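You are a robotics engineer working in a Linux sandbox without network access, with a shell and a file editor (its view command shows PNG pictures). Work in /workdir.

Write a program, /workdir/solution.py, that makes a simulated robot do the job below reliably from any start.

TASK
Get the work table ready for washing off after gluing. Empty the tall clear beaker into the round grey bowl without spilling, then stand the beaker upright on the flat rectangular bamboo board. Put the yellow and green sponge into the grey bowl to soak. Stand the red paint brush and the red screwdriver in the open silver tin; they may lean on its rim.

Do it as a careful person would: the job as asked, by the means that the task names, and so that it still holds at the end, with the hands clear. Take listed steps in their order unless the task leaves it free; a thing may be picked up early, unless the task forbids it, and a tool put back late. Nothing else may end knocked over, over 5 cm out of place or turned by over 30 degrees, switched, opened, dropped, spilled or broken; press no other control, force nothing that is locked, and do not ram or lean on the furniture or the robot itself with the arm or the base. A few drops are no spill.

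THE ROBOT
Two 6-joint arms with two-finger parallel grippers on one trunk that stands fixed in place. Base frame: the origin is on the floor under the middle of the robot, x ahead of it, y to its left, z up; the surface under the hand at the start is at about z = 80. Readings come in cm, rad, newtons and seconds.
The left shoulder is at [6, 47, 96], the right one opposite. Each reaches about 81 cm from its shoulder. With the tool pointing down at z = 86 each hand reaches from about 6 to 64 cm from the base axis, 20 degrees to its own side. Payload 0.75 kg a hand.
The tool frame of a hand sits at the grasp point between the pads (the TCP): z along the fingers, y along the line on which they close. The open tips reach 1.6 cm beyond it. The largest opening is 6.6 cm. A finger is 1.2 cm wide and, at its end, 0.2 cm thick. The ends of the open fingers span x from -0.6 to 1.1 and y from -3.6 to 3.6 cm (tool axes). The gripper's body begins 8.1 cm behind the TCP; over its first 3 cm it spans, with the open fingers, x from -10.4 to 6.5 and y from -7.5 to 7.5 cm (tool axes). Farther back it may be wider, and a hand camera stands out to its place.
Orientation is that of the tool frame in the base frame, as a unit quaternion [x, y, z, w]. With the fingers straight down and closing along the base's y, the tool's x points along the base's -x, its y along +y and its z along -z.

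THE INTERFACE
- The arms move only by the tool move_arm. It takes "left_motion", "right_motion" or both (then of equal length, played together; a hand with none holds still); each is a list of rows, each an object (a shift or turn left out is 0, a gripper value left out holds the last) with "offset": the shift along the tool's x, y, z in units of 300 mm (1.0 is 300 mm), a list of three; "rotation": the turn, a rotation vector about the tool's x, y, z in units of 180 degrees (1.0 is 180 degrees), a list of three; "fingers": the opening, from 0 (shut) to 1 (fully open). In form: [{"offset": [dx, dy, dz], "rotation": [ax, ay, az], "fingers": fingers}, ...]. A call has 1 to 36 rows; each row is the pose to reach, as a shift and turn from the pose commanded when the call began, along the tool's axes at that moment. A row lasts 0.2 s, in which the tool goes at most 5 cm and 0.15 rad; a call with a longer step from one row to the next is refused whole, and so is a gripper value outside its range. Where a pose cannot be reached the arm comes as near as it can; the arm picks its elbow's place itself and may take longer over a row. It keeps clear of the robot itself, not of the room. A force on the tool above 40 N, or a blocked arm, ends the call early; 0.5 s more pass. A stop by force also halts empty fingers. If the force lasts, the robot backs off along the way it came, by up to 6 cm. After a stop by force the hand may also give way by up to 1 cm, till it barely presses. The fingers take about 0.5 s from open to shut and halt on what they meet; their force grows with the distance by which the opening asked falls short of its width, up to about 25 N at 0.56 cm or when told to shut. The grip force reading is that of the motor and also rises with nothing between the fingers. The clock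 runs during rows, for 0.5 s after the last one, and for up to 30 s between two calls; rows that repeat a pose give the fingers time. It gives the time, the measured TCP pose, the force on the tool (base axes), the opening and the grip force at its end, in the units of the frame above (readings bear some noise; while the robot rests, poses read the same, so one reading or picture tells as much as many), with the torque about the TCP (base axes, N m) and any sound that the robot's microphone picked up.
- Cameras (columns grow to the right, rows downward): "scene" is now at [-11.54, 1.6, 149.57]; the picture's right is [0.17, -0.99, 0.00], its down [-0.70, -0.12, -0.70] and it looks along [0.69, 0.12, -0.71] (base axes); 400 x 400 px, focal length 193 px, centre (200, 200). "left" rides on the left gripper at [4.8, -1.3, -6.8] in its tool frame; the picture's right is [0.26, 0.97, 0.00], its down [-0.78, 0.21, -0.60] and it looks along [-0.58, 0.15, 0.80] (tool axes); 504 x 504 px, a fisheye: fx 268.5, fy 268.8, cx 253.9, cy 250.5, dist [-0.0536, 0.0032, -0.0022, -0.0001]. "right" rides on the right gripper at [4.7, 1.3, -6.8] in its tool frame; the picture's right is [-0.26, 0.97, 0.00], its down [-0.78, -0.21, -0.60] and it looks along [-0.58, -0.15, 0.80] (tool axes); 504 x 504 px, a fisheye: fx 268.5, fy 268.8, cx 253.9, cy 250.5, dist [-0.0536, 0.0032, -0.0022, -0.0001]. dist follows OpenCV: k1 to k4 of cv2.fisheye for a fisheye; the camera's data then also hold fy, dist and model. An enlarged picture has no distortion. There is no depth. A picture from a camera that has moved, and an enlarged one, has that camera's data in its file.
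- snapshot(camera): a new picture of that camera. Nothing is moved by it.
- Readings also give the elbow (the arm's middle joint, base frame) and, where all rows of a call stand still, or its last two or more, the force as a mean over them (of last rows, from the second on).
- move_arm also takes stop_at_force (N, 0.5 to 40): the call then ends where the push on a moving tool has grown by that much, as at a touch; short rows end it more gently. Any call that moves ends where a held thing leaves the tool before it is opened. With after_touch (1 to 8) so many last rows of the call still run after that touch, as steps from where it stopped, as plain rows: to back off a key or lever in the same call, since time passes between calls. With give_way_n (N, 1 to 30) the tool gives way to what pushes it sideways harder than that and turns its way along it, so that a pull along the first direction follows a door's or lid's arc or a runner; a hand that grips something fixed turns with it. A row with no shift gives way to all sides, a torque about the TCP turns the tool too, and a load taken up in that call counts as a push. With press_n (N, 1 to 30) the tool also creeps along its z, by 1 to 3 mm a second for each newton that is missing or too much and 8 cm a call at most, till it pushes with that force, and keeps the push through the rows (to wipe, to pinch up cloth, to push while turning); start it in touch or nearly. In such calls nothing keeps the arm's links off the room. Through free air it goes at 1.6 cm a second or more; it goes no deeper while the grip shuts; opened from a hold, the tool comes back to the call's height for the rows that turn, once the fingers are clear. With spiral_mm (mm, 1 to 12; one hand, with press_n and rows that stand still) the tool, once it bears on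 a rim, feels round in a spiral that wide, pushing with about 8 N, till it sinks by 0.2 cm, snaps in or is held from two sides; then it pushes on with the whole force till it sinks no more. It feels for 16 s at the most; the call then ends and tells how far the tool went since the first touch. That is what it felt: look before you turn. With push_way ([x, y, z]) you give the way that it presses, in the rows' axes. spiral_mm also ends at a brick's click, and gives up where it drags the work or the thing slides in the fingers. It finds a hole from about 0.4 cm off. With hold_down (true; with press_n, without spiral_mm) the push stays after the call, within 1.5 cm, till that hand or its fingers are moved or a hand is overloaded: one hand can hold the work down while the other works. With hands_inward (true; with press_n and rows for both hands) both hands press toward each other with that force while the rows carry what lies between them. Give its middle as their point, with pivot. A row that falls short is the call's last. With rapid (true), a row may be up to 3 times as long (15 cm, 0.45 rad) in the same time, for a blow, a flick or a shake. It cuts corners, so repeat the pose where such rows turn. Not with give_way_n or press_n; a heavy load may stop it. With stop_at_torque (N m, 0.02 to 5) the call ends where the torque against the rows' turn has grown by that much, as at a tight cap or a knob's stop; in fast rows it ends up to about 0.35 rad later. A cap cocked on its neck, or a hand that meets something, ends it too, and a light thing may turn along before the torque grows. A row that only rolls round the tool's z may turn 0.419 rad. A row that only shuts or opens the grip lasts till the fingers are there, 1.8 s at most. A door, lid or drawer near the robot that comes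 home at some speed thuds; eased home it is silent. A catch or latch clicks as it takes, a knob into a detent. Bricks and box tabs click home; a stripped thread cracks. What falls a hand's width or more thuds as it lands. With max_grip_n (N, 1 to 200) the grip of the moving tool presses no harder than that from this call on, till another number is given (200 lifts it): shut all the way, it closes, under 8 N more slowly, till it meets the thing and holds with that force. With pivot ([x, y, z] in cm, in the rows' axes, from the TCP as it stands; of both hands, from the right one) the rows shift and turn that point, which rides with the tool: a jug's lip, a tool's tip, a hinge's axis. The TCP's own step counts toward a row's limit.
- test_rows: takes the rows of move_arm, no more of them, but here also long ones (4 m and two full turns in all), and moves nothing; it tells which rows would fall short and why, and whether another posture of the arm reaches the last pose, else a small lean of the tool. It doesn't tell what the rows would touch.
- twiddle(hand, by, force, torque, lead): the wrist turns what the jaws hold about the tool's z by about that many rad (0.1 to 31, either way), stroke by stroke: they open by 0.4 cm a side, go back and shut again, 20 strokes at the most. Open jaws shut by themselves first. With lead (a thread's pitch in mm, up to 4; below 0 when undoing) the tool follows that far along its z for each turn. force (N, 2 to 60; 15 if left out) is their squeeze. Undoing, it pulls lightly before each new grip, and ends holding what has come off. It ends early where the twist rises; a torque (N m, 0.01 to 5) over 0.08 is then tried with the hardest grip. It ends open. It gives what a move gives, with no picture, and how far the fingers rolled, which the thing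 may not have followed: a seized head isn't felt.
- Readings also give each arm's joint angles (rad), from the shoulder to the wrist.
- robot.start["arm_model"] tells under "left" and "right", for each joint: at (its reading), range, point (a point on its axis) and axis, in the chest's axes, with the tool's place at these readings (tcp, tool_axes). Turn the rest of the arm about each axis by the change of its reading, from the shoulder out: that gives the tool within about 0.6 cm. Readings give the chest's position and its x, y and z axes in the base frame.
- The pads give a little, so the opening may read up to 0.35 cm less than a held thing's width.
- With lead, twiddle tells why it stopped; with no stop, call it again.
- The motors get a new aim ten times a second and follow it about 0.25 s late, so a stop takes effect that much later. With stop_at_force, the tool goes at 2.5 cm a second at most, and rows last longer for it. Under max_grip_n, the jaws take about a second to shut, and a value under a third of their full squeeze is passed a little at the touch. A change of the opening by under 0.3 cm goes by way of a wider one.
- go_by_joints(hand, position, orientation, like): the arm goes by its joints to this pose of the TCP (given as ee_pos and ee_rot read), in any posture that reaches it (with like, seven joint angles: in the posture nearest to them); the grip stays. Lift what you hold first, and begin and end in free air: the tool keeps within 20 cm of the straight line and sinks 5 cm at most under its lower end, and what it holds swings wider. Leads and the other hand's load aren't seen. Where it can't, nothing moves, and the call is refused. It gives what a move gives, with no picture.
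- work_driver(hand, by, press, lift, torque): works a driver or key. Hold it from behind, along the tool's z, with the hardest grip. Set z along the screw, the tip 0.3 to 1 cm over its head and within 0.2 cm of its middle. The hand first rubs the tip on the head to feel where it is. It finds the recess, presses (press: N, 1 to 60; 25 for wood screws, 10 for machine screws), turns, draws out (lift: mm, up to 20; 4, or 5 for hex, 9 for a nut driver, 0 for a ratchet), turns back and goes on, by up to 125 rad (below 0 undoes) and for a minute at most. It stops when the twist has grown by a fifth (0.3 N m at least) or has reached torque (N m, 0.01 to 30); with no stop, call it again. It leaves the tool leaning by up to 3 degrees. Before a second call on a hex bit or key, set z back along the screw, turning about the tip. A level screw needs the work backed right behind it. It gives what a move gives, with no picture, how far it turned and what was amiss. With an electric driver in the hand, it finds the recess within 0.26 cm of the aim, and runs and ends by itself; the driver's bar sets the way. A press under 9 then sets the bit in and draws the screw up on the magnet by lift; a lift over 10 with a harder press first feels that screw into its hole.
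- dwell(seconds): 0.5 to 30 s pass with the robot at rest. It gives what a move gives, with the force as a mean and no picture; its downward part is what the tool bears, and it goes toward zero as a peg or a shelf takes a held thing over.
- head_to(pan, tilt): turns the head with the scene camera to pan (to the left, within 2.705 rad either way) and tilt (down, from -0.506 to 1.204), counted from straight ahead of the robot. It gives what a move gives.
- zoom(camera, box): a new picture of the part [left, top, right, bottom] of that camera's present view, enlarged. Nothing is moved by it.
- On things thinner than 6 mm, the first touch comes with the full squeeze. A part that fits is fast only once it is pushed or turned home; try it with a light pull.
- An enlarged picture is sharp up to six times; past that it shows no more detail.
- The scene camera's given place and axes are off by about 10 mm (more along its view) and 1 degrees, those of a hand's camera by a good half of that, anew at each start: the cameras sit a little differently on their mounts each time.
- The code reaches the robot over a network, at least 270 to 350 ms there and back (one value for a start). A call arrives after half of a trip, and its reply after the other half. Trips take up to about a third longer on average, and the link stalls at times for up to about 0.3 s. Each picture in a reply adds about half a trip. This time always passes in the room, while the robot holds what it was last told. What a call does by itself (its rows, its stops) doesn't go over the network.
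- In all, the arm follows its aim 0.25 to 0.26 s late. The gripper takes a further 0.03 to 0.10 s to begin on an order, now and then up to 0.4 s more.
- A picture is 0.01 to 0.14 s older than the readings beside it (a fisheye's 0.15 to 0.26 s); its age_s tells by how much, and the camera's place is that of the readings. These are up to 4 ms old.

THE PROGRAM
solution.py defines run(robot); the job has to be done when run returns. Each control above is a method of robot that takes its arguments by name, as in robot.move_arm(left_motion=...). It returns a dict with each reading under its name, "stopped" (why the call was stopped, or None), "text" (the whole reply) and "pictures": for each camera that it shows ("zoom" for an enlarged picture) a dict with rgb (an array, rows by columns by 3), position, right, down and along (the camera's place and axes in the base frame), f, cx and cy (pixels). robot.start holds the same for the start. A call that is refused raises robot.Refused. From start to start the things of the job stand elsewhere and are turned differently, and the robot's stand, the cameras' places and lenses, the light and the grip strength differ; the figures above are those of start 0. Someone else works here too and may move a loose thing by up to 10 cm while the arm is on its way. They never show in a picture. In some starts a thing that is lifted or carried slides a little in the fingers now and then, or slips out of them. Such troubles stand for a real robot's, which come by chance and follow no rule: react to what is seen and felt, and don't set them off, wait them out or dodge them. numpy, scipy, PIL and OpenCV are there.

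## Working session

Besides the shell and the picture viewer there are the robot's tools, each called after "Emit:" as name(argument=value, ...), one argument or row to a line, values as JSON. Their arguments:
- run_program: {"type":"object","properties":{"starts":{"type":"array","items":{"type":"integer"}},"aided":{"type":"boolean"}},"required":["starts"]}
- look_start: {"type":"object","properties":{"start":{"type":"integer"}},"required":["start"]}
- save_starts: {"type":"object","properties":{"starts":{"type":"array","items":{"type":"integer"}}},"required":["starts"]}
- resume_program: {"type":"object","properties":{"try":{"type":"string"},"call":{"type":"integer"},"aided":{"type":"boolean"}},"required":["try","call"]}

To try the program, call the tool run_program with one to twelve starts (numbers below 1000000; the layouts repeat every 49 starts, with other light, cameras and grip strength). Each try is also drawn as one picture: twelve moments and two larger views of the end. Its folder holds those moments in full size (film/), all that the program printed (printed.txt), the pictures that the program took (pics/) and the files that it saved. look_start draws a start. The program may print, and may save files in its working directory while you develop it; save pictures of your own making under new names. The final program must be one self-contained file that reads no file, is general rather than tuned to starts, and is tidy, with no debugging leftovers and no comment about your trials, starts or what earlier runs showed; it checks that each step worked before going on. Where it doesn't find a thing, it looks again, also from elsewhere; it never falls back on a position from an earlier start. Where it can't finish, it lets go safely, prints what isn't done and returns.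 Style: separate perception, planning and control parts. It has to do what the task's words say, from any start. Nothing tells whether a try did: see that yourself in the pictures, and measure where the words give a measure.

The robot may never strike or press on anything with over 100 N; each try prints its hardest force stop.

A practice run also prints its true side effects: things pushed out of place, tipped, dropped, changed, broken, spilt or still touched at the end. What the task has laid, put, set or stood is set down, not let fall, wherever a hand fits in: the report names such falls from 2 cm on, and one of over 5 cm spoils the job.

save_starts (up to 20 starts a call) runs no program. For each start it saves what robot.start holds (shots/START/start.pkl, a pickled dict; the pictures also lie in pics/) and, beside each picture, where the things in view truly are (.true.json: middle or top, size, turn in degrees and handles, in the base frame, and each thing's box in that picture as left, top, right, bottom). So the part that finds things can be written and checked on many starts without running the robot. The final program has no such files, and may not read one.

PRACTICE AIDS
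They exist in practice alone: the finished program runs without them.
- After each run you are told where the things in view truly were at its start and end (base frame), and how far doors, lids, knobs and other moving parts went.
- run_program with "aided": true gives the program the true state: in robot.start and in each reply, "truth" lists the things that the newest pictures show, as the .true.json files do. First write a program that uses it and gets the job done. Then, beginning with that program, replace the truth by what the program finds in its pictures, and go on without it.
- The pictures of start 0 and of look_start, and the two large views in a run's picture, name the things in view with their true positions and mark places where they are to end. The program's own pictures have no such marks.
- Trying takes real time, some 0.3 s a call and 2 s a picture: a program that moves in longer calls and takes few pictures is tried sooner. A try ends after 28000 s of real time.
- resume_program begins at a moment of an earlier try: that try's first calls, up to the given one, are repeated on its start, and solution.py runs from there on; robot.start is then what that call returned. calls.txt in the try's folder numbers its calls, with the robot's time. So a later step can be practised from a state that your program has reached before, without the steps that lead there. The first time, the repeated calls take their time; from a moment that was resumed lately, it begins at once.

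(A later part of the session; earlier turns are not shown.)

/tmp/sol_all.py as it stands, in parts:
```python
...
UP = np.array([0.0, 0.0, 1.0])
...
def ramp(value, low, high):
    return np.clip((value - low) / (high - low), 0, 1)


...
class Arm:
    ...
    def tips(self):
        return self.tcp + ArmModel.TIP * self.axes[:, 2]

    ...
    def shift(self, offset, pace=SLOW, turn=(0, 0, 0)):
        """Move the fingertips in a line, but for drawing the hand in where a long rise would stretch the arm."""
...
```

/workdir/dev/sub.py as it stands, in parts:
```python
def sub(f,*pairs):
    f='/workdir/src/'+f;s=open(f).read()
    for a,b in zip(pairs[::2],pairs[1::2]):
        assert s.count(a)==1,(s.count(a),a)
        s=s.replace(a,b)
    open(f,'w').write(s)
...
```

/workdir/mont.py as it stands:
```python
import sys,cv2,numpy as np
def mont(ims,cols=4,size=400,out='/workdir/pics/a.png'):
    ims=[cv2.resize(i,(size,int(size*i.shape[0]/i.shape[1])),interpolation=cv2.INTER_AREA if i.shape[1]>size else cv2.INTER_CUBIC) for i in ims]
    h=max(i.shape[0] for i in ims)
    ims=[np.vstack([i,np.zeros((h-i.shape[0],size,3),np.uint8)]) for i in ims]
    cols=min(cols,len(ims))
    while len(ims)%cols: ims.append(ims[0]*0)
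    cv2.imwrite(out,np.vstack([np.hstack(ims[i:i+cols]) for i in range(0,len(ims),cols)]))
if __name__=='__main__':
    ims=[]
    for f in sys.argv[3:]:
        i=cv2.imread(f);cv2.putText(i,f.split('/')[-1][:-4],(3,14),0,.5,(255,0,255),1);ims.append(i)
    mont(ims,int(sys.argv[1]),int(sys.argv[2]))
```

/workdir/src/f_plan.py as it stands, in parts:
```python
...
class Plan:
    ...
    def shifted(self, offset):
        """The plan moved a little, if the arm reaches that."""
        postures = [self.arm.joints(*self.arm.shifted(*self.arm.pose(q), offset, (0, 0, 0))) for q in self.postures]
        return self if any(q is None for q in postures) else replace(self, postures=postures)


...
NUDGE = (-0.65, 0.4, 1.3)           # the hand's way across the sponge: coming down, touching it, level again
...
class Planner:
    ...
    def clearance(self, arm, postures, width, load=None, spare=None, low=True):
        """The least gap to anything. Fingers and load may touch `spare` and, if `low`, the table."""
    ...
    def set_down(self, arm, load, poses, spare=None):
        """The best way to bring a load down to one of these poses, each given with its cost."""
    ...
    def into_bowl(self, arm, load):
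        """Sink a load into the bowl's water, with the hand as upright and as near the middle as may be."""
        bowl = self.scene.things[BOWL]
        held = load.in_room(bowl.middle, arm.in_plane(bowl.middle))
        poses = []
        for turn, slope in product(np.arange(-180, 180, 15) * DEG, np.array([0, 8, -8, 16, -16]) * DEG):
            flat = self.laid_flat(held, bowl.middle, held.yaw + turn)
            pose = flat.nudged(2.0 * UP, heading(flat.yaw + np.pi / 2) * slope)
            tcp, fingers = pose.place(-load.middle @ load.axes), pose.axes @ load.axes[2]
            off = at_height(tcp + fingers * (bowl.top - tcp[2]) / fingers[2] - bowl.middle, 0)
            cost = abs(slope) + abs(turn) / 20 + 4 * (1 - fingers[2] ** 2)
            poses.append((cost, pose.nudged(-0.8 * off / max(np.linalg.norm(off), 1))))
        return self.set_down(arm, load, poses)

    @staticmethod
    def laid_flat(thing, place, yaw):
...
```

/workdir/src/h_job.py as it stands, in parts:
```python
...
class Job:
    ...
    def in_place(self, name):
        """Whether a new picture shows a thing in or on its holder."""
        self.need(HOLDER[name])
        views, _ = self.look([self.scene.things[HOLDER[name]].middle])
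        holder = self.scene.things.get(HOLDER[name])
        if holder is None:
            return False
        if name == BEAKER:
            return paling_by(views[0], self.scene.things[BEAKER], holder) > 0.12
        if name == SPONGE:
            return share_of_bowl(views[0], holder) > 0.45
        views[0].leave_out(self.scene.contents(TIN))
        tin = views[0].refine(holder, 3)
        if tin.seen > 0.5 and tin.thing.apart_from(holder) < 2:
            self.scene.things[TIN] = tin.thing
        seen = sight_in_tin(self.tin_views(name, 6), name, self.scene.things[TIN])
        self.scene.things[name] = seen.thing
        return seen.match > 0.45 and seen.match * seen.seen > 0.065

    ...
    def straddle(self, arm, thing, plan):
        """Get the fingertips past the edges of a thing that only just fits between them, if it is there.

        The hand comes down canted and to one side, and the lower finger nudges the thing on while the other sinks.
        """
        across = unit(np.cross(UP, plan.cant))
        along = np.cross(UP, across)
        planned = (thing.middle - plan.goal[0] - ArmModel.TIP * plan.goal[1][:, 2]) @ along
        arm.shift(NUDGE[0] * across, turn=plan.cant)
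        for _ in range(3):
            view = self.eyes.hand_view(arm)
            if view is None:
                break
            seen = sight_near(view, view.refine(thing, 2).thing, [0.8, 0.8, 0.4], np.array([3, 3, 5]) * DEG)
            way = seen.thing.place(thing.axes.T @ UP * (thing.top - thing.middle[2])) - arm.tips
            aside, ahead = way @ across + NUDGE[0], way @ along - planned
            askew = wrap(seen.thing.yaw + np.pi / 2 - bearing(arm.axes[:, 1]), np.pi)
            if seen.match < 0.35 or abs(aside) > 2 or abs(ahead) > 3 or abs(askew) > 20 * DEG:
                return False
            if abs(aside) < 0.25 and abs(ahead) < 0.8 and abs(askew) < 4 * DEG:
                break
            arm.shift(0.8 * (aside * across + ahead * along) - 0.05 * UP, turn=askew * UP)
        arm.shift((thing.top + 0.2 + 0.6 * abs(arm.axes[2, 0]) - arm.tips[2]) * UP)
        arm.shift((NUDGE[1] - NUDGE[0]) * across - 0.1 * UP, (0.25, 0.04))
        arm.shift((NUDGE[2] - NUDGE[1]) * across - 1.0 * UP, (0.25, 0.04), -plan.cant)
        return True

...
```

```bash
cd /workdir/dev; python3 - <<'EOF'
from sub import *
sub('h_job.py','''        arm.shift(NUDGE[0] * across, turn=plan.cant)
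        for _ in range(3):
''','''        arm.shift(NUDGE[0] * across, turn=plan.cant)
        sag = 0.0                               # how much lower the hand is than it reads
        for _ in range(3):
''','''                return False
            if abs(aside) < 0.25''','''                return False
            sag = 0.7 * np.clip(seen.thing.middle[2] - thing.middle[2], -0.5, 1.2)
            if abs(aside) < 0.25''',
'''arm.shift((thing.top + 0.2 + 0.6 * abs(arm.axes[2, 0]) - arm.tips[2]) * UP)''',
'''arm.shift((thing.top - 0.15 + 0.6 * abs(arm.axes[2, 0]) + sag + arm.lag - arm.tips[2]) * UP)''')
EOF
cd ..; python3 dev/t22.py; ./build.sh
```

```text
9 [55. 20.]  l(24,0)5.0 s56.0 > l(8,0)0.8 s55.7 gap 2.0 z 83.6 q5 -2.3 5s
23 [60. 20.]  l(-30,0)4.2 s55.0 > l(-22,0)1.0 s55.0 gap 1.6 z 83.6 q5 0.0 6s
34 [60. 10.] HH l(18,0)6.0 s55.0 > l(34,0)4.2 s55.7 gap 0.6 z 83.6 q5 2.7 49s
37 [55. 30.]  l(6,0)3.5 s53.0 > l(6,0)0.9 s55.0 gap 1.2 z 83.6 q5 -1.2 2s
0:2.0 1:2.0 2:1.8 3:1.9 4:1.8 5:2.0 6:2.1 7:2.0 8:1.9 10:1.9 11:1.9 12:1.9 13:1.9 14:1.8 15:1.9 16:2.0 17:2.0 18:2.0 19:2.0 20:1.8 21:2.0 22:2.1 24:1.9 25:2.0 26:2.0 27:2.0 28:1.9 29:2.0 30:2.0 31:1.9 32:2.0 33:2.0 35:2.1 36:2.0 38:2.0 39:1.8 40:2.1 41:2.0 42:2.0 43:2.0 44:1.5 45:2.0 46:1.5 47:2.0 48:1.9
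1918 solution.py
```

```bash
cd /workdir/dev; python3 - <<'EOF'
from sub import *
sub('f_plan.py','''max(np.linalg.norm(off), 1))))
        return self.set_down(arm, load, poses)
''','''max(np.linalg.norm(off), 1))))
        plan = self.set_down(arm, load, poses)
        return plan and plan.shifted(0.8 * UP * ramp(self.clearance(arm, plan.postures[-1:], plan.width), 1.7, 1.1))
''','''"""Sink a load into the bowl's water, with the hand as upright and as near the middle as may be."""''',
'''"""Sink a load into the bowl's water as deep as the open hand fits, with this upright and in the middle."""''')
EOF
cd ..; python3 dev/t22.py 34 37 44 46; ./build.sh
```

```text
34 [60. 10.] HH l(18,0)6.0 s55.0 > l(34,0)4.2 s56.0 gap 1.2 z 84.4 q5 2.7 52s
37 [55. 30.]  l(6,0)3.5 s53.0 > l(6,0)0.9 s55.2 gap 1.5 z 84.2 q5 -1.2 2s
44 [60. 20.]  l(-24,0)3.8 s55.8 > l(-24,0)1.0 s55.1 gap 1.6 z 83.8 q5 0.0 8s
46 [60. 20.] H l(-6,0)1.9 s55.0 > l(-22,0)1.2 s55.1 gap 1.6 z 83.8 q5 0.0 7s

1919 solution.py
```

Emit:
run_program(
  starts=[3072,3075,3082,3084,3096,3100,3051,3033,3110,3029,3030,3031],
)

```text
start 3072: the program ran to its end; ended at 443 s after 192 calls; force stops 0; side effects: none; picture: runs/058_start3072/film.png
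truly, at the start (base frame, cm): tall plastic beaker middle [38.8, 1.1, 86.0], turned 96.0 degrees; grey water bowl middle [60.0, 10.0, 83.0], turned -90.0 degrees; bamboo panel middle [50.3, 29.5, 80.9], turned -30.0 degrees; sponge middle [54.9, -4.4, 81.6]; paint brush middle [42.1, -18.6, 80.6], turned 1.0 degrees; brush tin middle [57.6, -31.3, 84.2], turned 131.0 degrees; grey sander stand middle [76.8, 161.6, 37.5], turned -90.0 degrees; red screwdriver middle [41.8, -38.5, 81.1], turned 170.0 degrees
truly, at the end (base frame, cm): tall plastic beaker middle [50.6, 29.4, 87.9], turned -82.0 degrees; grey water bowl middle [60.0, 10.0, 83.0], turned -90.0 degrees; bamboo panel middle [50.3, 29.5, 80.9], turned -30.0 degrees; sponge middle [60.6, 9.8, 82.0]; paint brush middle [60.8, -30.5, 87.8], turned -166.0 degrees; brush tin middle [58.5, -31.1, 84.2], turned 131.0 degrees; grey sander stand middle [76.8, 161.6, 37.5], turned -90.0 degrees; red screwdriver middle [57.9, -30.0, 86.5], turned -138.0 degrees; long trigger clamp release button middle [31.3, 56.7, 108.1], slid to -0.0 (shut 0.0, open 0.5); long trigger clamp trigger middle [31.3, 58.6, 112.8], turned to -0.0 degrees (shut 0.0, open 22.0); long trigger clamp jaw middle [31.3, 62.9, 107.8], slid to 44.48 (shut 0.0, open 61.0); front parallel clamp handle middle [36.3, 52.7, 84.4], turned to 0.0 degrees (shut -2880.0, open 2880.0); side parallel clamp jaw middle [27.0, 62.4, 88.6], slid to 62.63 (shut 0.0, open 66.0); front parallel clamp release button middle [31.0, 57.4, 84.4], slid to -0.0 (shut 0.0, open 0.5); short trigger clamp middle [28.4, 71.6, 84.3], turned -54.0 degrees; side parallel clamp handle middle [17.2, 66.8, 88.7], turned to -0.0 degrees (shut -2880.0, open 2880.0)
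truly, parts that move: long trigger clamp trigger turns from 0 (shut) to 22 (open) degrees: -0 at the start, -0 to -0 on the way, -0 at the end; long trigger clamp jaw slides from 0 (shut) to 610 (open) mm: 444.8 at the start, 444.8 to 444.8 on the way, 444.8 at the end; side parallel clamp release button slides from 0 (shut) to 5 (open) mm: -0 at the start, -0 to -0 on the way, -0 at the end; front parallel clamp handle turns from -2880 (shut) to 2880 (open) degrees: 0 at the start, 0 to 0 on the way, 0 at the end; side parallel clamp jaw slides from 0 (shut) to 660 (open) mm: 626.3 at the start, 626.3 to 626.3 on the way, 626.3 at the end; front parallel clamp release button slides from 0 (shut) to 5 (open) mm: -0 at the start, -0 to -0 on the way, -0 at the end; side parallel clamp handle turns from -2880 (shut) to 2880 (open) degrees: -0 at the start, -0 to -0 on the way, -0 at the end; long trigger clamp release button slides from 0 (shut) to 5 (open) mm: -0 at the start, -0 to -0 on the way, -0 at the end
The job is done.

start 3075: the program ran to its end; ended at 382 s after 213 calls; force stops 0; side effects: none; picture: runs/058_start3075/film.png
truly, at the start (base frame, cm): tall plastic beaker middle [40.6, 29.7, 86.0], turned 93.0 degrees; grey water bowl middle [55.0, 30.0, 83.0], turned -90.0 degrees; bamboo panel middle [47.2, 49.4, 80.9], turned -92.0 degrees; sponge middle [50.9, 17.4, 81.6]; paint brush middle [46.1, 4.7, 80.6], turned 2.0 degrees; brush tin middle [53.4, -11.3, 84.2], turned 14.0 degrees; grey sander stand middle [71.8, 181.6, 37.5], turned -90.0 degrees; red screwdriver middle [41.8, -11.1, 81.1], turned -127.0 degrees
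truly, at the end (base frame, cm): tall plastic beaker middle [47.2, 49.1, 87.9], turned 122.0 degrees; grey water bowl middle [55.0, 30.0, 83.0], turned -90.0 degrees; bamboo panel middle [47.2, 49.4, 80.9], turned -92.0 degrees; sponge middle [55.8, 30.3, 82.0]; paint brush middle [55.6, -10.3, 87.7], turned 157.0 degrees; brush tin middle [53.5, -9.4, 84.2], turned 29.0 degrees; red screwdriver middle [52.7, -8.3, 86.6], turned -132.0 degrees
truly, parts that move: long trigger clamp trigger turns from 0 (shut) to 22 (open) degrees: -0 at the start, -0 to -0 on the way, -0 at the end; green trigger clamp jaw slides from 0 (shut) to 150 (open) mm: 120 at the start, 120 to 120 on the way, 120 at the end; green trigger clamp trigger turns from 0 (shut) to 22 (open) degrees: -0 at the start, -0 to -0 on the way, -0 at the end; green trigger clamp release button slides from 0 (shut) to 5 (open) mm: -0 at the start, -0 to -0 on the way, -0 at the end; front parallel clamp handle turns from -2880 (shut) to 2880 (open) degrees: 0 at the start, 0 to 0 on the way, 0 at the end; front parallel clamp release button slides from 0 (shut) to 5 (open) mm: -0 at the start, -0 to -0 on the way, -0 at the end
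Trouble: the screwdriver met something.
The job is done.

start 3082: the program ran to its end; ended at 465 s after 329 calls; force stops 0; side effects: none; picture: runs/058_start3082/film.png
truly, at the start (base frame, cm): tall plastic beaker middle [42.2, 12.3, 86.0], turned -19.0 degrees; grey water bowl middle [60.0, 20.0, 83.0], turned -90.0 degrees; bamboo panel middle [49.3, 38.3, 80.9], turned -15.0 degrees; sponge middle [46.8, -0.9, 81.6]; paint brush middle [42.3, -17.8, 80.6], turned -163.0 degrees; brush tin middle [57.3, -20.2, 84.2], turned 29.0 degrees; grey sander stand middle [76.7, 171.6, 37.5], turned -90.0 degrees; red screwdriver middle [53.9, -33.1, 81.1], turned 41.0 degrees
truly, at the end (base frame, cm): tall plastic beaker middle [49.3, 38.7, 87.9], turned 86.0 degrees; grey water bowl middle [60.0, 20.0, 83.0], turned -90.0 degrees; bamboo panel middle [49.3, 38.3, 80.9], turned -15.0 degrees; sponge middle [70.9, 70.5, 90.1]; paint brush middle [42.3, -17.8, 80.6], turned -163.0 degrees; brush tin middle [57.3, -20.2, 84.2], turned 29.0 degrees; grey sander stand middle [76.7, 171.6, 37.5], turned -90.0 degrees; red screwdriver middle [53.9, -33.1, 81.1], turned 41.0 degrees; long trigger clamp release button middle [31.3, 66.7, 108.1], slid to -0.0 (shut 0.0, open 0.5); long trigger clamp trigger middle [31.3, 68.7, 112.8], turned to -0.0 degrees (shut 0.0, open 22.0); long trigger clamp jaw middle [31.3, 72.9, 107.8], slid to 44.48 (shut 0.0, open 61.0); front parallel clamp handle middle [36.3, 62.7, 84.4], turned to -0.0 degrees (shut -2880.0, open 2880.0); front parallel clamp release button middle [31.0, 67.4, 84.4], slid to -0.0 (shut 0.0, open 0.5); side parallel clamp release button middle [21.8, 71.5, 88.3], slid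 to -0.0 (shut 0.0, open 0.5); side parallel clamp jaw middle [27.0, 72.3, 88.3], slid to 62.63 (shut 0.0, open 66.0)
truly, parts that move: long trigger clamp release button slides from 0 (shut) to 5 (open) mm: -0 at the start, -0 to -0 on the way, -0 at the end; long trigger clamp trigger turns from 0 (shut) to 22 (open) degrees: -0 at the start, -0 to -0 on the way, -0 at the end; long trigger clamp jaw slides from 0 (shut) to 610 (open) mm: 444.8 at the start, 444.8 to 444.8 on the way, 444.8 at the end; front parallel clamp handle turns from -2880 (shut) to 2880 (open) degrees: 0 at the start, 0 to 0 on the way, -0 at the end; side parallel clamp release button slides from 0 (shut) to 5 (open) mm: -0 at the start, -0 to -0 on the way, -0 at the end; front parallel clamp release button slides from 0 (shut) to 5 (open) mm: -0 at the start, -0 to -0 on the way, -0 at the end; side parallel clamp jaw slides from 0 (shut) to 660 (open) mm: 626.3 at the start, 626.3 to 626.3 on the way, 626.3 at the end; green trigger clamp jaw slides from 0 (shut) to 150 (open) mm: 120 at the start, 120 to 120 on the way, 120 at the end
Trouble: the sponge does not stay in the bowl.
Trouble: the sponge is not seen at the bowl.
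Trouble: not found: the sponge.
Trouble: not found: the sponge.
Trouble: not found: the sponge.
Not done: put the sponge into the bowl; stand the paint brush in the tin; stand the screwdriver in the tin; see that everything has stayed in place.

start 3084: the program ran to its end; ended at 371 s after 179 calls; force stops 0; side effects: spilled 4 ml or g; something was spilt; picture: runs/058_start3084/film.png
truly, at the start (base frame, cm): tall plastic beaker middle [44.9, 19.8, 86.0], turned -125.0 degrees; grey water bowl middle [60.0, 20.0, 83.0], turned -90.0 degrees; bamboo panel middle [58.2, 39.6, 80.9], turned 84.0 degrees; sponge middle [54.6, 0.9, 81.6]; paint brush middle [50.9, -21.5, 80.6], turned -4.0 degrees; brush tin middle [46.9, -12.2, 84.2], turned 9.0 degrees; grey sander stand middle [76.7, 171.6, 37.5], turned -90.0 degrees; red screwdriver middle [44.3, -39.4, 81.1], turned -100.0 degrees
truly, at the end (base frame, cm): tall plastic beaker middle [58.7, 39.7, 87.9], turned 23.0 degrees; grey water bowl middle [60.0, 20.0, 83.0], turned -90.0 degrees; bamboo panel middle [58.2, 39.6, 80.9], turned 84.0 degrees; sponge middle [59.7, 18.9, 82.0]; paint brush middle [49.7, -10.3, 87.7], turned -145.0 degrees; brush tin middle [47.8, -11.6, 84.2], turned 10.0 degrees; grey sander stand middle [76.7, 171.6, 37.5], turned -90.0 degrees; red screwdriver middle [47.6, -12.1, 86.7], turned -151.0 degrees; front parallel clamp handle middle [36.3, 62.7, 84.4], turned to 0.0 degrees (shut -2880.0, open 2880.0); front parallel clamp release button middle [31.0, 67.4, 84.4], slid to -0.0 (shut 0.0, open 0.5); side parallel clamp jaw middle [27.0, 72.4, 88.6], slid to 62.63 (shut 0.0, open 66.0)
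truly, parts that move: long trigger clamp jaw slides from 0 (shut) to 610 (open) mm: 444.8 at the start, 444.8 to 444.8 on the way, 444.8 at the end; front parallel clamp handle turns from -2880 (shut) to 2880 (open) degrees: 0 at the start, 0 to 0 on the way, 0 at the end; front parallel clamp release button slides from 0 (shut) to 5 (open) mm: -0 at the start, -0 to -0 on the way, -0 at the end; side parallel clamp release button slides from 0 (shut) to 5 (open) mm: -0 at the start, -0 to -0 on the way, -0 at the end; side parallel clamp jaw slides from 0 (shut) to 660 (open) mm: 626.3 at the start, 626.3 to 626.3 on the way, 626.3 at the end; green trigger clamp jaw slides from 0 (shut) to 150 (open) mm: 120 at the start, 120 to 120 on the way, 120 at the end; green trigger clamp trigger turns from 0 (shut) to 22 (open) degrees: -0 at the start, -0 to -0 on the way, -0 at the end; green trigger clamp release button slides from 0 (shut) to 5 (open) mm: -0 at the start, -0 to -0 on the way, -0 at the end
The job is done.

start 3096: the program ran to its end; ended at 356 s after 178 calls; force stops 0; side effects: none; picture: runs/058_start3096/film.png
truly, at the start (base frame, cm): tall plastic beaker middle [37.5, 9.1, 86.0], turned 120.0 degrees; grey water bowl middle [55.0, 20.0, 83.0], turned -90.0 degrees; bamboo panel middle [36.4, 36.9, 80.9], turned 92.0 degrees; sponge middle [50.0, 5.7, 81.6]; paint brush middle [39.2, -17.7, 80.6], turned -122.0 degrees; brush tin middle [51.0, -17.6, 84.2], turned -166.0 degrees; red screwdriver middle [47.6, -33.9, 81.1], turned 19.0 degrees; short walnut brace middle [65.0, -32.0, 81.5], turned -74.0 degrees; blue shop rag middle [70.1, -49.3, 80.1], its own corners [[58.3, -40.7, 80.1], [60.9, -60.0,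 80.1], [80.4, -57.5, 80.2], [77.9, -38.3, 80.2]], 100% lying open
truly, at the end (base frame, cm): tall plastic beaker middle [36.7, 37.1, 87.9], turned 92.0 degrees; grey water bowl middle [55.0, 20.0, 83.0], turned -90.0 degrees; bamboo panel middle [36.4, 36.9, 80.9], turned 92.0 degrees; sponge middle [55.0, 19.7, 82.0]; paint brush middle [53.8, -16.5, 88.0], turned -163.0 degrees; brush tin middle [51.5, -17.3, 84.2], turned -166.0 degrees; red screwdriver middle [51.1, -16.5, 86.5], turned -139.0 degrees; front parallel clamp handle middle [31.4, 62.6, 84.4], turned to 0.0 degrees (shut -2880.0, open 2880.0); side parallel clamp jaw middle [22.1, 72.3, 88.6], slid to 62.63 (shut 0.0, open 66.0)
truly, parts that move: front parallel clamp handle turns from -2880 (shut) to 2880 (open) degrees: 0 at the start, 0 to 0 on the way, 0 at the end; front parallel clamp release button slides from 0 (shut) to 5 (open) mm: -0 at the start, -0 to -0 on the way, -0 at the end; side parallel clamp jaw slides from 0 (shut) to 660 (open) mm: 626.3 at the start, 626.3 to 626.3 on the way, 626.3 at the end; green trigger clamp jaw slides from 0 (shut) to 150 (open) mm: 120 at the start, 120 to 120 on the way, 120 at the end; green trigger clamp trigger turns from 0 (shut) to 22 (open) degrees: -0 at the start, -0 to -0 on the way, -0 at the end; green trigger clamp release button slides from 0 (shut) to 5 (open) mm: -0 at the start, -0 to -0 on the way, -0 at the end; front parallel clamp jaw slides from 0 (shut) to 600 (open) mm: 444.8 at the start, 444.8 to 444.8 on the way, 444.8 at the end
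The job is done.

start 3100: the program ran to its end; ended at 319 s after 167 calls; force stops 0; side effects: none; picture: runs/058_start3100/film.png
truly, at the start (base frame, cm): tall plastic beaker middle [41.3, 20.2, 86.0], turned 127.0 degrees; grey water bowl middle [60.0, 25.0, 83.0], turned -90.0 degrees; bamboo panel middle [54.2, 42.9, 80.9], turned -7.0 degrees; sponge middle [52.5, 3.1, 81.6]; paint brush middle [43.0, 2.1, 80.6], turned -91.0 degrees; brush tin middle [54.4, -14.4, 84.2], turned -155.0 degrees; red screwdriver middle [45.2, -29.4, 81.1], turned -177.0 degrees
truly, at the end (base frame, cm): tall plastic beaker middle [53.6, 43.2, 87.9], turned -175.0 degrees; grey water bowl middle [60.0, 25.0, 83.0], turned -90.0 degrees; bamboo panel middle [54.2, 42.9, 80.9], turned -6.0 degrees; sponge middle [60.0, 25.0, 82.0]; paint brush middle [53.3, -11.7, 87.7], turned -69.0 degrees; brush tin middle [54.1, -13.9, 84.2], turned -157.0 degrees; grey sander stand middle [76.7, 176.6, 37.5], turned -90.0 degrees; red screwdriver middle [55.1, -14.5, 86.5], turned -129.0 degrees
truly, parts that move: long trigger clamp trigger turns from 0 (shut) to 22 (open) degrees: -0 at the start, -0 to -0 on the way, -0 at the end; long trigger clamp jaw slides from 0 (shut) to 610 (open) mm: 444.8 at the start, 444.8 to 444.8 on the way, 444.8 at the end; green trigger clamp jaw slides from 0 (shut) to 150 (open) mm: 120 at the start, 120 to 120 on the way, 120 at the end; green trigger clamp trigger turns from 0 (shut) to 22 (open) degrees: -0 at the start, -0 to -0 on the way, -0 at the end; green trigger clamp release button slides from 0 (shut) to 5 (open) mm: -0 at the start, -0 to -0 on the way, -0 at the end; front parallel clamp handle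 turns from -2880 (shut) to 2880 (open) degrees: 0 at the start, 0 to 0 on the way, 0 at the end; front parallel clamp release button slides from 0 (shut) to 5 (open) mm: -0 at the start, -0 to -0 on the way, -0 at the end
The job is done.

start 3051: the program ran to its end; ended at 313 s after 171 calls; force stops 0; side effects: none; picture: runs/058_start3051/film.png
truly, at the start (base frame, cm): tall plastic beaker middle [41.3, 20.2, 86.0], turned 127.0 degrees; grey water bowl middle [60.0, 25.0, 83.0], turned -90.0 degrees; bamboo panel middle [54.2, 42.9, 80.9], turned -7.0 degrees; sponge middle [52.5, 3.1, 81.6]; paint brush middle [43.0, 2.1, 80.6], turned -91.0 degrees; brush tin middle [54.4, -14.4, 84.2], turned -155.0 degrees; red screwdriver middle [45.2, -29.4, 81.1], turned -177.0 degrees
truly, at the end (base frame, cm): tall plastic beaker middle [54.0, 42.8, 87.9], turned -171.0 degrees; grey water bowl middle [60.0, 25.0, 83.0], turned -90.0 degrees; bamboo panel middle [54.2, 42.9, 80.9], turned -7.0 degrees; sponge middle [60.0, 25.4, 82.0]; paint brush middle [54.4, -11.8, 87.7], turned -75.0 degrees; brush tin middle [54.9, -14.0, 84.2], turned -167.0 degrees; grey sander stand middle [76.7, 176.6, 37.5], turned -90.0 degrees; red screwdriver middle [55.8, -14.7, 86.5], turned -137.0 degrees
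truly, parts that move: long trigger clamp trigger turns from 0 (shut) to 22 (open) degrees: -0 at the start, -0 to -0 on the way, -0 at the end; long trigger clamp jaw slides from 0 (shut) to 610 (open) mm: 444.8 at the start, 444.8 to 444.8 on the way, 444.8 at the end; green trigger clamp jaw slides from 0 (shut) to 150 (open) mm: 120 at the start, 120 to 120 on the way, 120 at the end; green trigger clamp trigger turns from 0 (shut) to 22 (open) degrees: -0 at the start, -0 to -0 on the way, -0 at the end; green trigger clamp release button slides from 0 (shut) to 5 (open) mm: -0 at the start, -0 to -0 on the way, -0 at the end; front parallel clamp handle turns from -2880 (shut) to 2880 (open) degrees: 0 at the start, 0 to 0 on the way, 0 at the end; front parallel clamp release button slides from 0 (shut) to 5 (open) mm: -0 at the start, -0 to -0 on the way, -0 at the end
The job is done.

start 3033: the program ran to its end; ended at 347 s after 173 calls; force stops 0; side effects: none; picture: runs/058_start3033/film.png
truly, at the start (base frame, cm): tall plastic beaker middle [42.2, 12.3, 86.0], turned -19.0 degrees; grey water bowl middle [60.0, 20.0, 83.0], turned -90.0 degrees; bamboo panel middle [49.3, 38.3, 80.9], turned -15.0 degrees; sponge middle [46.8, -0.9, 81.6]; paint brush middle [42.3, -17.8, 80.6], turned -163.0 degrees; brush tin middle [57.3, -20.2, 84.2], turned 29.0 degrees; grey sander stand middle [76.7, 171.6, 37.5], turned -90.0 degrees; red screwdriver middle [53.9, -33.1, 81.1], turned 41.0 degrees
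truly, at the end (base frame, cm): tall plastic beaker middle [49.7, 39.4, 87.9], turned 75.0 degrees; grey water bowl middle [60.0, 20.0, 83.0], turned -90.0 degrees; bamboo panel middle [49.3, 38.3, 80.9], turned -15.0 degrees; sponge middle [60.4, 19.4, 82.0]; paint brush middle [59.9, -19.1, 88.0], turned -155.0 degrees; brush tin middle [57.7, -20.0, 84.2], turned 29.0 degrees; grey sander stand middle [76.7, 171.6, 37.5], turned -90.0 degrees; red screwdriver middle [57.5, -19.8, 86.5], turned -149.0 degrees; long trigger clamp release button middle [31.3, 66.7, 108.1], slid to -0.0 (shut 0.0, open 0.5); long trigger clamp jaw middle [31.3, 72.9, 107.8], slid to 44.48 (shut 0.0, open 61.0); front parallel clamp handle middle [36.3, 62.7, 84.4], turned to 0.0 degrees (shut -2880.0, open 2880.0); side parallel clamp jaw middle [27.0, 72.4, 88.6], slid to 62.63 (shut 0.0, open 66.0)
truly, parts that move: long trigger clamp release button slides from 0 (shut) to 5 (open) mm: -0 at the start, -0 to -0 on the way, -0 at the end; long trigger clamp trigger turns from 0 (shut) to 22 (open) degrees: -0 at the start, -0 to -0 on the way, -0 at the end; long trigger clamp jaw slides from 0 (shut) to 610 (open) mm: 444.8 at the start, 444.8 to 444.8 on the way, 444.8 at the end; front parallel clamp handle turns from -2880 (shut) to 2880 (open) degrees: 0 at the start, 0 to 0 on the way, 0 at the end; side parallel clamp release button slides from 0 (shut) to 5 (open) mm: -0 at the start, -0 to -0 on the way, -0 at the end; front parallel clamp release button slides from 0 (shut) to 5 (open) mm: -0 at the start, -0 to -0 on the way, -0 at the end; side parallel clamp jaw slides from 0 (shut) to 660 (open) mm: 626.3 at the start, 626.3 to 626.3 on the way, 626.3 at the end;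 green trigger clamp jaw slides from 0 (shut) to 150 (open) mm: 120 at the start, 120 to 120 on the way, 120 at the end
The job is done.

start 3110: the program ran to its end; ended at 341 s after 178 calls; force stops 0; side effects: none; picture: runs/058_start3110/film.png
truly, at the start (base frame, cm): tall plastic beaker middle [38.8, 15.9, 86.0], turned -91.0 degrees; grey water bowl middle [60.0, 20.0, 83.0], turned -90.0 degrees; bamboo panel middle [43.8, 39.6, 80.9], turned 177.0 degrees; sponge middle [45.8, 2.6, 81.6]; paint brush middle [45.4, -19.1, 80.6], turned 39.0 degrees; brush tin middle [58.0, -14.0, 84.2], turned -90.0 degrees; grey sander stand middle [76.7, 171.6, 37.5], turned -90.0 degrees; red screwdriver middle [39.3, -33.0, 81.1], turned -135.0 degrees
truly, at the end (base frame, cm): tall plastic beaker middle [43.7, 38.7, 87.9], turned -46.0 degrees; grey water bowl middle [60.0, 20.0, 83.0], turned -90.0 degrees; bamboo panel middle [43.8, 39.6, 80.9], turned 177.0 degrees; sponge middle [59.9, 19.9, 82.0]; paint brush middle [60.7, -12.1, 88.0], turned -145.0 degrees; brush tin middle [58.7, -13.5, 84.2], turned -90.0 degrees; grey sander stand middle [76.7, 171.6, 37.5], turned -90.0 degrees; red screwdriver middle [58.6, -13.6, 86.5], turned -144.0 degrees; long trigger clamp release button middle [31.3, 66.7, 108.1], slid to -0.0 (shut 0.0, open 0.5); long trigger clamp trigger middle [31.3, 68.7, 112.8], turned to -0.0 degrees (shut 0.0, open 22.0); long trigger clamp jaw middle [31.3, 72.9, 107.8], slid to 44.48 (shut 0.0, open 61.0); front parallel clamp handle middle [36.3, 62.7, 84.4], turned to 0.0 degrees (shut -2880.0, open 2880.0); side parallel clamp jaw middle [27.0, 72.4, 88.6], slid to 62.63 (shut 0.0, open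 66.0)
truly, parts that move: long trigger clamp trigger turns from 0 (shut) to 22 (open) degrees: -0 at the start, -0 to -0 on the way, -0 at the end; long trigger clamp jaw slides from 0 (shut) to 610 (open) mm: 444.8 at the start, 444.8 to 444.8 on the way, 444.8 at the end; front parallel clamp handle turns from -2880 (shut) to 2880 (open) degrees: 0 at the start, 0 to 0 on the way, 0 at the end; side parallel clamp release button slides from 0 (shut) to 5 (open) mm: -0 at the start, -0 to -0 on the way, -0 at the end; front parallel clamp release button slides from 0 (shut) to 5 (open) mm: -0 at the start, -0 to -0 on the way, -0 at the end; side parallel clamp jaw slides from 0 (shut) to 660 (open) mm: 626.3 at the start, 626.3 to 626.3 on the way, 626.3 at the end; long trigger clamp release button slides from 0 (shut) to 5 (open) mm: -0 at the start, -0 to -0 on the way, -0 at the end; green trigger clamp jaw slides from 0 (shut) to 150 (open) mm: 120 at the start, 120 to 120 on the way, 120 at the end
The job is done.

start 3029: the program ran to its end; ended at 324 s after 169 calls; force stops 0; side effects: none; picture: runs/058_start3029/film.png
truly, at the start (base frame, cm): tall plastic beaker middle [36.9, 20.6, 86.0], turned 22.0 degrees; grey water bowl middle [55.0, 25.0, 83.0], turned -90.0 degrees; bamboo panel middle [46.0, 45.0, 80.9], turned 6.0 degrees; sponge middle [47.0, 4.2, 81.6]; paint brush middle [39.8, -18.9, 80.6], turned 83.0 degrees; brush tin middle [51.3, -16.6, 84.2], turned 83.0 degrees; red screwdriver middle [37.9, -37.5, 81.1], turned -128.0 degrees; maple glue block middle [62.0, 5.0, 81.6], turned 0.0 degrees
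truly, at the end (base frame, cm): tall plastic beaker middle [46.1, 44.9, 87.9], turned 60.0 degrees; grey water bowl middle [55.0, 25.0, 83.0], turned -90.0 degrees; bamboo panel middle [46.0, 45.0, 80.9], turned 6.0 degrees; sponge middle [54.8, 24.9, 82.0]; paint brush middle [53.5, -14.7, 88.0], turned -140.0 degrees; brush tin middle [51.6, -16.3, 84.2], turned 83.0 degrees; red screwdriver middle [51.6, -16.4, 86.5], turned -143.0 degrees; front parallel clamp handle middle [31.3, 67.7, 84.4], turned to 0.0 degrees (shut -2880.0, open 2880.0)
truly, parts that move: front parallel clamp handle turns from -2880 (shut) to 2880 (open) degrees: 0 at the start, 0 to 0 on the way, 0 at the end; green trigger clamp jaw slides from 0 (shut) to 150 (open) mm: 120 at the start, 120 to 120 on the way, 120 at the end; green trigger clamp trigger turns from 0 (shut) to 22 (open) degrees: -0 at the start, -0 to -0 on the way, -0 at the end; green trigger clamp release button slides from 0 (shut) to 5 (open) mm: -0 at the start, -0 to -0 on the way, -0 at the end; front parallel clamp release button slides from 0 (shut) to 5 (open) mm: -0 at the start, -0 to -0 on the way, -0 at the end
The job is done.

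start 3030: the program ran to its end; ended at 218 s after 129 calls; force stops 0; side effects: none; picture: runs/058_start3030/film.png
truly, at the start (base frame, cm): tall plastic beaker middle [36.4, 18.3, 86.0], turned -73.0 degrees; grey water bowl middle [55.0, 25.0, 83.0], turned -90.0 degrees; bamboo panel middle [36.9, 37.5, 80.9], turned 99.0 degrees; sponge middle [41.5, 7.4, 81.6]; paint brush middle [43.0, -12.6, 80.6], turned 171.0 degrees; brush tin middle [50.9, -2.4, 84.2], turned 155.0 degrees; red screwdriver middle [46.2, -33.3, 81.1], turned -180.0 degrees
truly, at the end (base frame, cm): tall plastic beaker middle [37.0, 37.6, 87.9], turned -52.0 degrees; grey water bowl middle [55.0, 25.0, 83.0], turned -90.0 degrees; bamboo panel middle [36.9, 37.5, 80.9], turned 99.0 degrees; sponge middle [54.9, 25.1, 82.0]; paint brush middle [73.7, -7.4, 80.6], turned -179.0 degrees; brush tin middle [50.9, -2.4, 84.2], turned 155.0 degrees; red screwdriver middle [46.2, -33.3, 81.1], turned -180.0 degrees; front parallel clamp handle middle [31.3, 67.7, 84.4], turned to 0.0 degrees (shut -2880.0, open 2880.0)
truly, parts that move: long trigger clamp jaw slides from 0 (shut) to 610 (open) mm: 444.8 at the start, 444.8 to 444.8 on the way, 444.8 at the end; front parallel clamp handle turns from -2880 (shut) to 2880 (open) degrees: 0 at the start, 0 to 0 on the way, 0 at the end; green trigger clamp jaw slides from 0 (shut) to 150 (open) mm: 120 at the start, 120 to 120 on the way, 120 at the end; green trigger clamp trigger turns from 0 (shut) to 22 (open) degrees: -0 at the start, -0 to -0 on the way, -0 at the end; green trigger clamp release button slides from 0 (shut) to 5 (open) mm: -0 at the start, -0 to -0 on the way, -0 at the end; front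 parallel clamp release button slides from 0 (shut) to 5 (open) mm: -0 at the start, -0 to -0 on the way, -0 at the end
Trouble: the paint brush is no longer between the fingers.
Trouble: the paint brush is not seen at the tin.
Trouble: there is no free grip on the paint brush.
Trouble: there is no free grip on the paint brush.
Trouble: there is no free grip on the paint brush.
Not done: stand the paint brush in the tin; stand the screwdriver in the tin; see that everything has stayed in place.

start 3031: the program ran to its end; ended at 354 s after 196 calls; force stops 0; side effects: none; picture: runs/058_start3031/film.png
truly, at the start (base frame, cm): tall plastic beaker middle [38.1, 29.7, 86.0], turned -132.0 degrees; grey water bowl middle [55.0, 30.0, 83.0], turned -90.0 degrees; bamboo panel middle [38.7, 49.9, 80.9], turned -80.0 degrees; sponge middle [43.5, 10.0, 81.6]; paint brush middle [36.7, -5.5, 80.6], turned 55.0 degrees; brush tin middle [49.7, -11.5, 84.2], turned 94.0 degrees; grey sander stand middle [71.7, 181.6, 37.5], turned -90.0 degrees; red screwdriver middle [49.4, -28.3, 81.1], turned -175.0 degrees; maple glue block middle [62.0, 10.0, 81.6], turned 0.0 degrees
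truly, at the end (base frame, cm): tall plastic beaker middle [38.8, 49.2, 87.9], turned -101.0 degrees; grey water bowl middle [55.0, 30.0, 83.0], turned -90.0 degrees; bamboo panel middle [38.7, 49.9, 80.9], turned -80.0 degrees; sponge middle [55.2, 31.1, 82.3]; paint brush middle [52.3, -9.5, 87.8], turned -141.0 degrees; brush tin middle [50.5, -10.9, 84.2], turned 96.0 degrees; red screwdriver middle [50.7, -11.6, 86.6], turned -149.0 degrees
truly, parts that move: long trigger clamp trigger turns from 0 (shut) to 22 (open) degrees: -0 at the start, -0 to -0 on the way, -0 at the end; green trigger clamp jaw slides from 0 (shut) to 150 (open) mm: 120 at the start, 120 to 120 on the way, 120 at the end; green trigger clamp trigger turns from 0 (shut) to 22 (open) degrees: -0 at the start, -0 to -0 on the way, -0 at the end; green trigger clamp release button slides from 0 (shut) to 5 (open) mm: -0 at the start, -0 to -0 on the way, -0 at the end; front parallel clamp handle turns from -2880 (shut) to 2880 (open) degrees: 0 at the start, 0 to 0 on the way, 0 at the end; front parallel clamp release button slides from 0 (shut) to 5 (open) mm: -0 at the start, -0 to -0 on the way, -0 at the end; front parallel clamp jaw slides from 0 (shut) to 600 (open) mm: 444.9 at the start, 444.9 to 444.9 on the way, 444.9 at the end; side parallel clamp jaw slides from 0 (shut) to 660 (open) mm: 626.3 at the start, 626.3 to 626.3 on the way, 626.3 at the end
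Trouble: the paint brush is no longer between the fingers.
The job is done.
```

```bash
cd /workdir; c() { sed 's/  */ /g; s/move<//' | cut -c1-140; }; echo "## 3082"; awk '/PICK sponge/{f=1} f' runs/058_start3082/trace.txt | grep -v "touch_down" | head -38 | c; echo "## 3084";  awk '/PICK sponge/{f=1} /share_of/{f=0} f' runs/058_start3084/trace.txt | tail -16 | c; grep "empty_beaker\|PICK beaker" runs/058_start3084/trace.txt | c; echo "## 3030"; awk '/PICK paint/{f=1} f' runs/058_start3030/trace.txt | grep -v "touch_down" | head -26 | c
```

```text
## 3082
PICK sponge left cost 3.7 lean [-24. -0.]
 m l 111.6 travel<pick_up [45.7 0.3 93.6] err [ 0.05 -0.28 0.36] F [-5. 7. 2.] w 6.55 0.1 sp 55.8 
look look<unmoved<pick_up v13 
 m l 115.0 pick_up<take [46.7 -0.9 86.8] err [-0.03 -0.35 0.52] F [-5. 7. 4.] w 6.55 0.1 sp 55.9 
look look<unmoved<pick_up v14 
 m l 118.5 shift<straddle [47.3 -0. 86.7] err [0.09 0.07 0.48] F [ 18. -19. -4.] w 6.55 0.1 sp 54.1 
near ['v15'] sponge match 0.96 seen 1.00 [47.2 -1.4 82.5] tilt 5 
 m l 121.2 shift<straddle [47.3 -0. 85.3] err [ 0.09 0.09 -0.28] F [-4. 3. 4.] w 6.55 0.0 sp 54.0 
 m l 123.0 shift<straddle [46.7 -0.9 85.2] err [-0.04 -0.24 0.21] F [-12. 15. 1.] w 6.55 0.0 sp 54.2 
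 m l 125.5 shift<straddle [45.9 -2. 84.3] err [-0.13 -0.15 0.32] F [-14. 20. 0.] w 6.55 0.0 sp 55.8 
 m l 126.9 shift<pick_up [45.9 -2. 82.6] err [-0.12 -0.31 0.44] F [-2. 2. 7.] w 6.59 0.5 sp 55.7 
 m l 129.9 grip<pick_up<take [45.9 -2. 82.6] err [-0.25 -0.28 -0.04] F [ 3. -5. 5.] w 5.14 4.4 sp 55.7 
 m l 131.2 grip<pick_up<take [45.9 -2. 82.6] err [-0.26 -0.27 -0.07] F [ 2. -4. 6.] w 5.14 3.7 sp 55.7 
 m l 133.8 shift<pick_up [45.9 -2. 86.8] err [-0.13 -0.47 0.6 ] F [ 1. -1. -8.] w 5.14 3.7 sp 56.5 
 m l 135.9 pick_up<take [45.7 0.3 93.6] err [-0.01 0.25 -0.21] F [ 3. -5. -7.] w 5.14 4.2 sp 55.7 
 m l 140.2 travel<bring [59.8 20.1 95.8] err [-0.06 0. 0.27] F [ 18. -10. -1.] w 5.14 3.7 sp 55.2 
look look<unmoved<bring v16 
near ['v17'] sponge match 0.94 seen 0.64 [59.8 20. 95.4] tilt 16 
 m l 144.8 shift<let_go [60.5 19.8 89.8] err [-0.12 0.08 -0.09] F [ 2. -2. 7.] w 5.14 3.0 sp 54.1 
 m l 146.6 shift<let_go [60.5 19.8 87.3] err [-0.01 0.07 -0.15] F [ 3. -1. 6.] w 5.14 3.6 sp 53.7 
 m l 148.1 shift<let_go [60.5 19.8 86.1] err [-0.06 0.1 -0.17] F [ 3. -1. 5.] w 5.14 3.3 sp 53.4 
look look<stayed<let_go v18 
touch 84.73 82.1
 m l 159.7 open<let_go<soak_sponge [60.5 19.8 84.9] err [-0.16 0.16 -0.39] F [-2. 0. 4.] w 5.99 1.7 sp 53.1 
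 m l 161.3 open<let_go<soak_sponge [60.5 19.8 84.9] err [-0.1 0.14 -0.4 ] F [ 2. -1. 4.] w 6.59 0.5 sp 53.1 
 m l 166.4 soak_sponge<put_away [59.8 20.1 95.8] err [0.13 0. 0.68] F [ 5. -3. -7.] w 6.59 0.7 sp 55.2 
look look<in_place<soak_sponge v19 
share_of_bowl 0.0
 m l 172.0 soak_sponge<put_away [60.5 19.8 84.8] err [-0.01 0.13 -0.15] F [ 3. -2. 4.] w 6.59 0.7 sp 53.2 
 m l 177.1 soak_sponge<put_away [59.8 20.1 95.8] err [0.14 0.02 0.61] F [ 2. -0. -8.] w 6.59 0.7 sp 55.2 
look look<in_place<soak_sponge v20 
share_of_bowl 0.0
 m l 182.8 soak_sponge<put_away [60.5 19.8 84.8] err [-0.02 0.12 -0.18] F [ 3. -2. 6.] w 6.59 0.7 sp 53.2 
 m l 187.8 soak_sponge<put_away [59.8 20.1 95.8] err [ 0.12 -0.01 0.74] F [ 6. -3. -6.] w 6.59 0.2 sp 55.1 
look look<in_place<soak_sponge v21 
share_of_bowl 0.0
 m l 193.5 soak_sponge<put_away [60.5 19.8 84.8] err [-0.05 0.1 -0.09] F [ 4. -2. 5.] w 6.59 0.6 sp 53.2 
 m l 198.6 soak_sponge<put_away [59.8 20.1 95.8] err [ 0.16 -0.02 0.67] F [ 6. -3. -7.] w 6.59 1.1 sp 55.2 
## 3084
 m l 165.0 pick_up<take [45.9 9.8 93.5] err [-0.38 0.12 -0.28] F [-2. 2. -9.] w 5.28 3.9 sp 54.9 
 m l 170.5 travel<bring [58.9 20.6 95.6] err [0.23 0.07 0.91] F [-3. 1. -9.] w 5.28 4.0 sp 55.4 
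look look<unmoved<bring v22 
near ['v23'] sponge match 0.93 seen 0.59 [59.7 20.4 95.5] tilt 14 
 m l 175.1 shift<let_go [60.1 20.2 89.6] err [ 0.08 0.15 -0.11] F [ 3. -2. 6.] w 5.28 4.1 sp 55.0 
 m l 176.9 shift<let_go [60.1 20.2 87.1] err [-0. 0.2 0.02] F [ 5. -3. 6.] w 5.28 4.1 sp 54.3 
 m l 178.4 shift<let_go [60.3 20. 85.9] err [-0.06 0.26 -0.21] F [-22. 11. 0.] w 5.28 3.6 sp 54.5 
look look<stayed<let_go v24 
 m l 180.2 shift<touch_down [60.3 20. 85.6] err [0.16 0.17 0.1 ] F [ 6. -2. 6.] w 5.28 3.7 sp 54.4 
 m l 181.5 shift<touch_down [60.3 20. 85.3] err [ 0.07 0.22 -0.12] F [-1. 0. 4.] w 5.28 3.3 sp 54.4 
 m l 182.7 shift<touch_down [60.3 20. 85. ] err [ 0.03 0.24 -0.02] F [ 5. -3. 6.] w 5.28 4.0 sp 54.4 
touch 84.93 81.83
 m l 184.2 open<let_go<soak_sponge [60.3 20. 85. ] err [-0.01 0.2 -0.24] F [-0. -0. 6.] w 6.11 1.5 sp 54.3 
 m l 185.8 open<let_go<soak_sponge [60.3 20. 85. ] err [-0.04 0.24 -0.49] F [ 9. -4. 4.] w 6.6 0.1 sp 54.2 
 m l 190.7 soak_sponge<put_away [58.8 21. 95.6] err [0.17 0.17 0.59] F [ 6. -3. -6.] w 6.6 0.0 sp 55.2 
look look<in_place<soak_sponge v25 
PICK beaker left cost 0.6 lean [-0. -0.]
 m l 37.2 empty_beaker [67.3 16.4 99.3] err [-0.02 0.22 -0.43] F [ 20. -11. 0.] w 0.23 32.9 sp 52.9 
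look look<unmoved<empty_beaker v09 
 m l 45.9 empty_beaker [64.3 17.9 98.8] err [0.09 0.38 0.56] F [ 6. -3. 4.] w 0.18 32.5 sp 45.3 
 m l 53.1 empty_beaker [ 61. 19.6 101. ] err [ 0.2 0.35 -0.25] F [ 2. -0. 4.] w 0.18 33.1 sp 42.6 
 m l 56.0 empty_beaker [ 61. 19.6 101. ] err [ 0.18 0.35 -0.4 ] F [ 3. -0. 5.] w 0.18 33.0 sp 42.6 
 m l 62.9 empty_beaker [ 62.8 18.7 102.2] err [0.26 0.27 0.99] F [13. -6. -4.] w 0.18 33.2 sp 55.1 
## 3030
PICK paint brush right cost 0.7 lean [-0. 0.]
 m l 149.9 travel<step_aside [ 24. 36. 114.] err [ 0. -0.04 -0.07] F [ 9. -4. 8.] w 6.57 0.1 sp 43.4 
 m r 154.8 travel<pick_up [ 47. -14.4 92.7] err [ 0.03 -0.08 -0.06] F [-18. -15. -3.] w 4.41 0.0 sp 54.9 
look look<unmoved<pick_up v21 
 m r 157.5 pick_up<take [ 48.2 -13.4 85.2] err [-0.21 0.12 0.02] F [4. 2. 5.] w 4.41 0.0 sp 54.7 
look look<unmoved<pick_up v22 
 m r 159.9 shift<pick_up [ 48.2 -13.4 82.9] err [-0.28 0.11 -0.01] F [5. 4. 6.] w 4.41 0.0 sp 54.2 
look look<stayed<pick_up v23 
touch 81.69 None
 m r 170.4 grip<pick_up<take [ 48.2 -13.4 81.6] err [-0.15 -0.19 0.08] F [-1. -2. 10.] w 2.04 22.1 sp 54.1 
 m r 171.7 grip<pick_up<take [ 48.2 -13.4 81.6] err [-0.15 -0.18 0.08] F [-0. -2. 12.] w 2.04 22.1 sp 54.1 
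 m r 173.9 shift<pick_up [ 48.2 -13.4 85.1] err [0.02 0.12 0.42] F [ -3. -3. -10.] w 2.04 21.9 sp 54.7 
 m r 175.9 pick_up<take [ 47. -14.4 92.7] err [0.03 0.4 0.43] F [ 5. 4. -7.] w 2.04 21.9 sp 55.1 
 m r 181.2 travel<bring [ 51.5 -1.7 105.5] err [ 0.49 -1.79 0.65] F [-16. -14. -4.] w 0.0 14.3 sp 50.9 STOP stopped in row 23 (right hand): 
TROUBLE the paint brush is no longer between the fingers
 m r 185.0 open<recover [ 52.1 -3.5 106. ] err [-0.07 -0.02 -0.02] F [11. 11. 6.] w 0.8 0.1 sp 50.8 
 m r 187.5 open<recover [ 52.1 -3.5 106. ] err [-0.11 -0.06 -0.08] F [3. 4. 3.] w 4.41 0.0 sp 50.8 
 m r 188.5 shift<recover [ 52.1 -3.5 106. ] err [-0.11 -0.06 -0.09] F [3. 4. 2.] w 4.41 0.1 sp 50.8 
 m r 193.9 travel<step_aside [ 24. -40. 114.] err [ 0.18 0.3 -0.09] F [9. 5. 8.] w 6.59 0.0 sp 42.7 
look look<survey<recover v24 
look look<in_place<confirm v28 
tin ['v29'] paint brush match 0.12 seen 0.65 [52.9 -4.6 88.7] tilt 8 
look look<in_place<confirm v30 
tin ['v31'] paint brush match 0.12 seen 0.65 [52.9 -4.6 88.7] tilt 8 
look look<in_place<confirm v32 
tin ['v33'] paint brush match 0.12 seen 0.65 [52.9 -4.6 88.7] tilt 8 
```

```bash
cd /workdir; d=runs/058_start3082; e=runs/058_start3084; python3 mont.py 4 400 $d/v17_near.jpg $d/v18_look.jpg $d/v19_look.jpg $d/v21_look.jpg $e/v09_look.jpg $e/v23_near.jpg $e/v24_look.jpg $e/v25_look.jpg
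```

```text
(no output)
```

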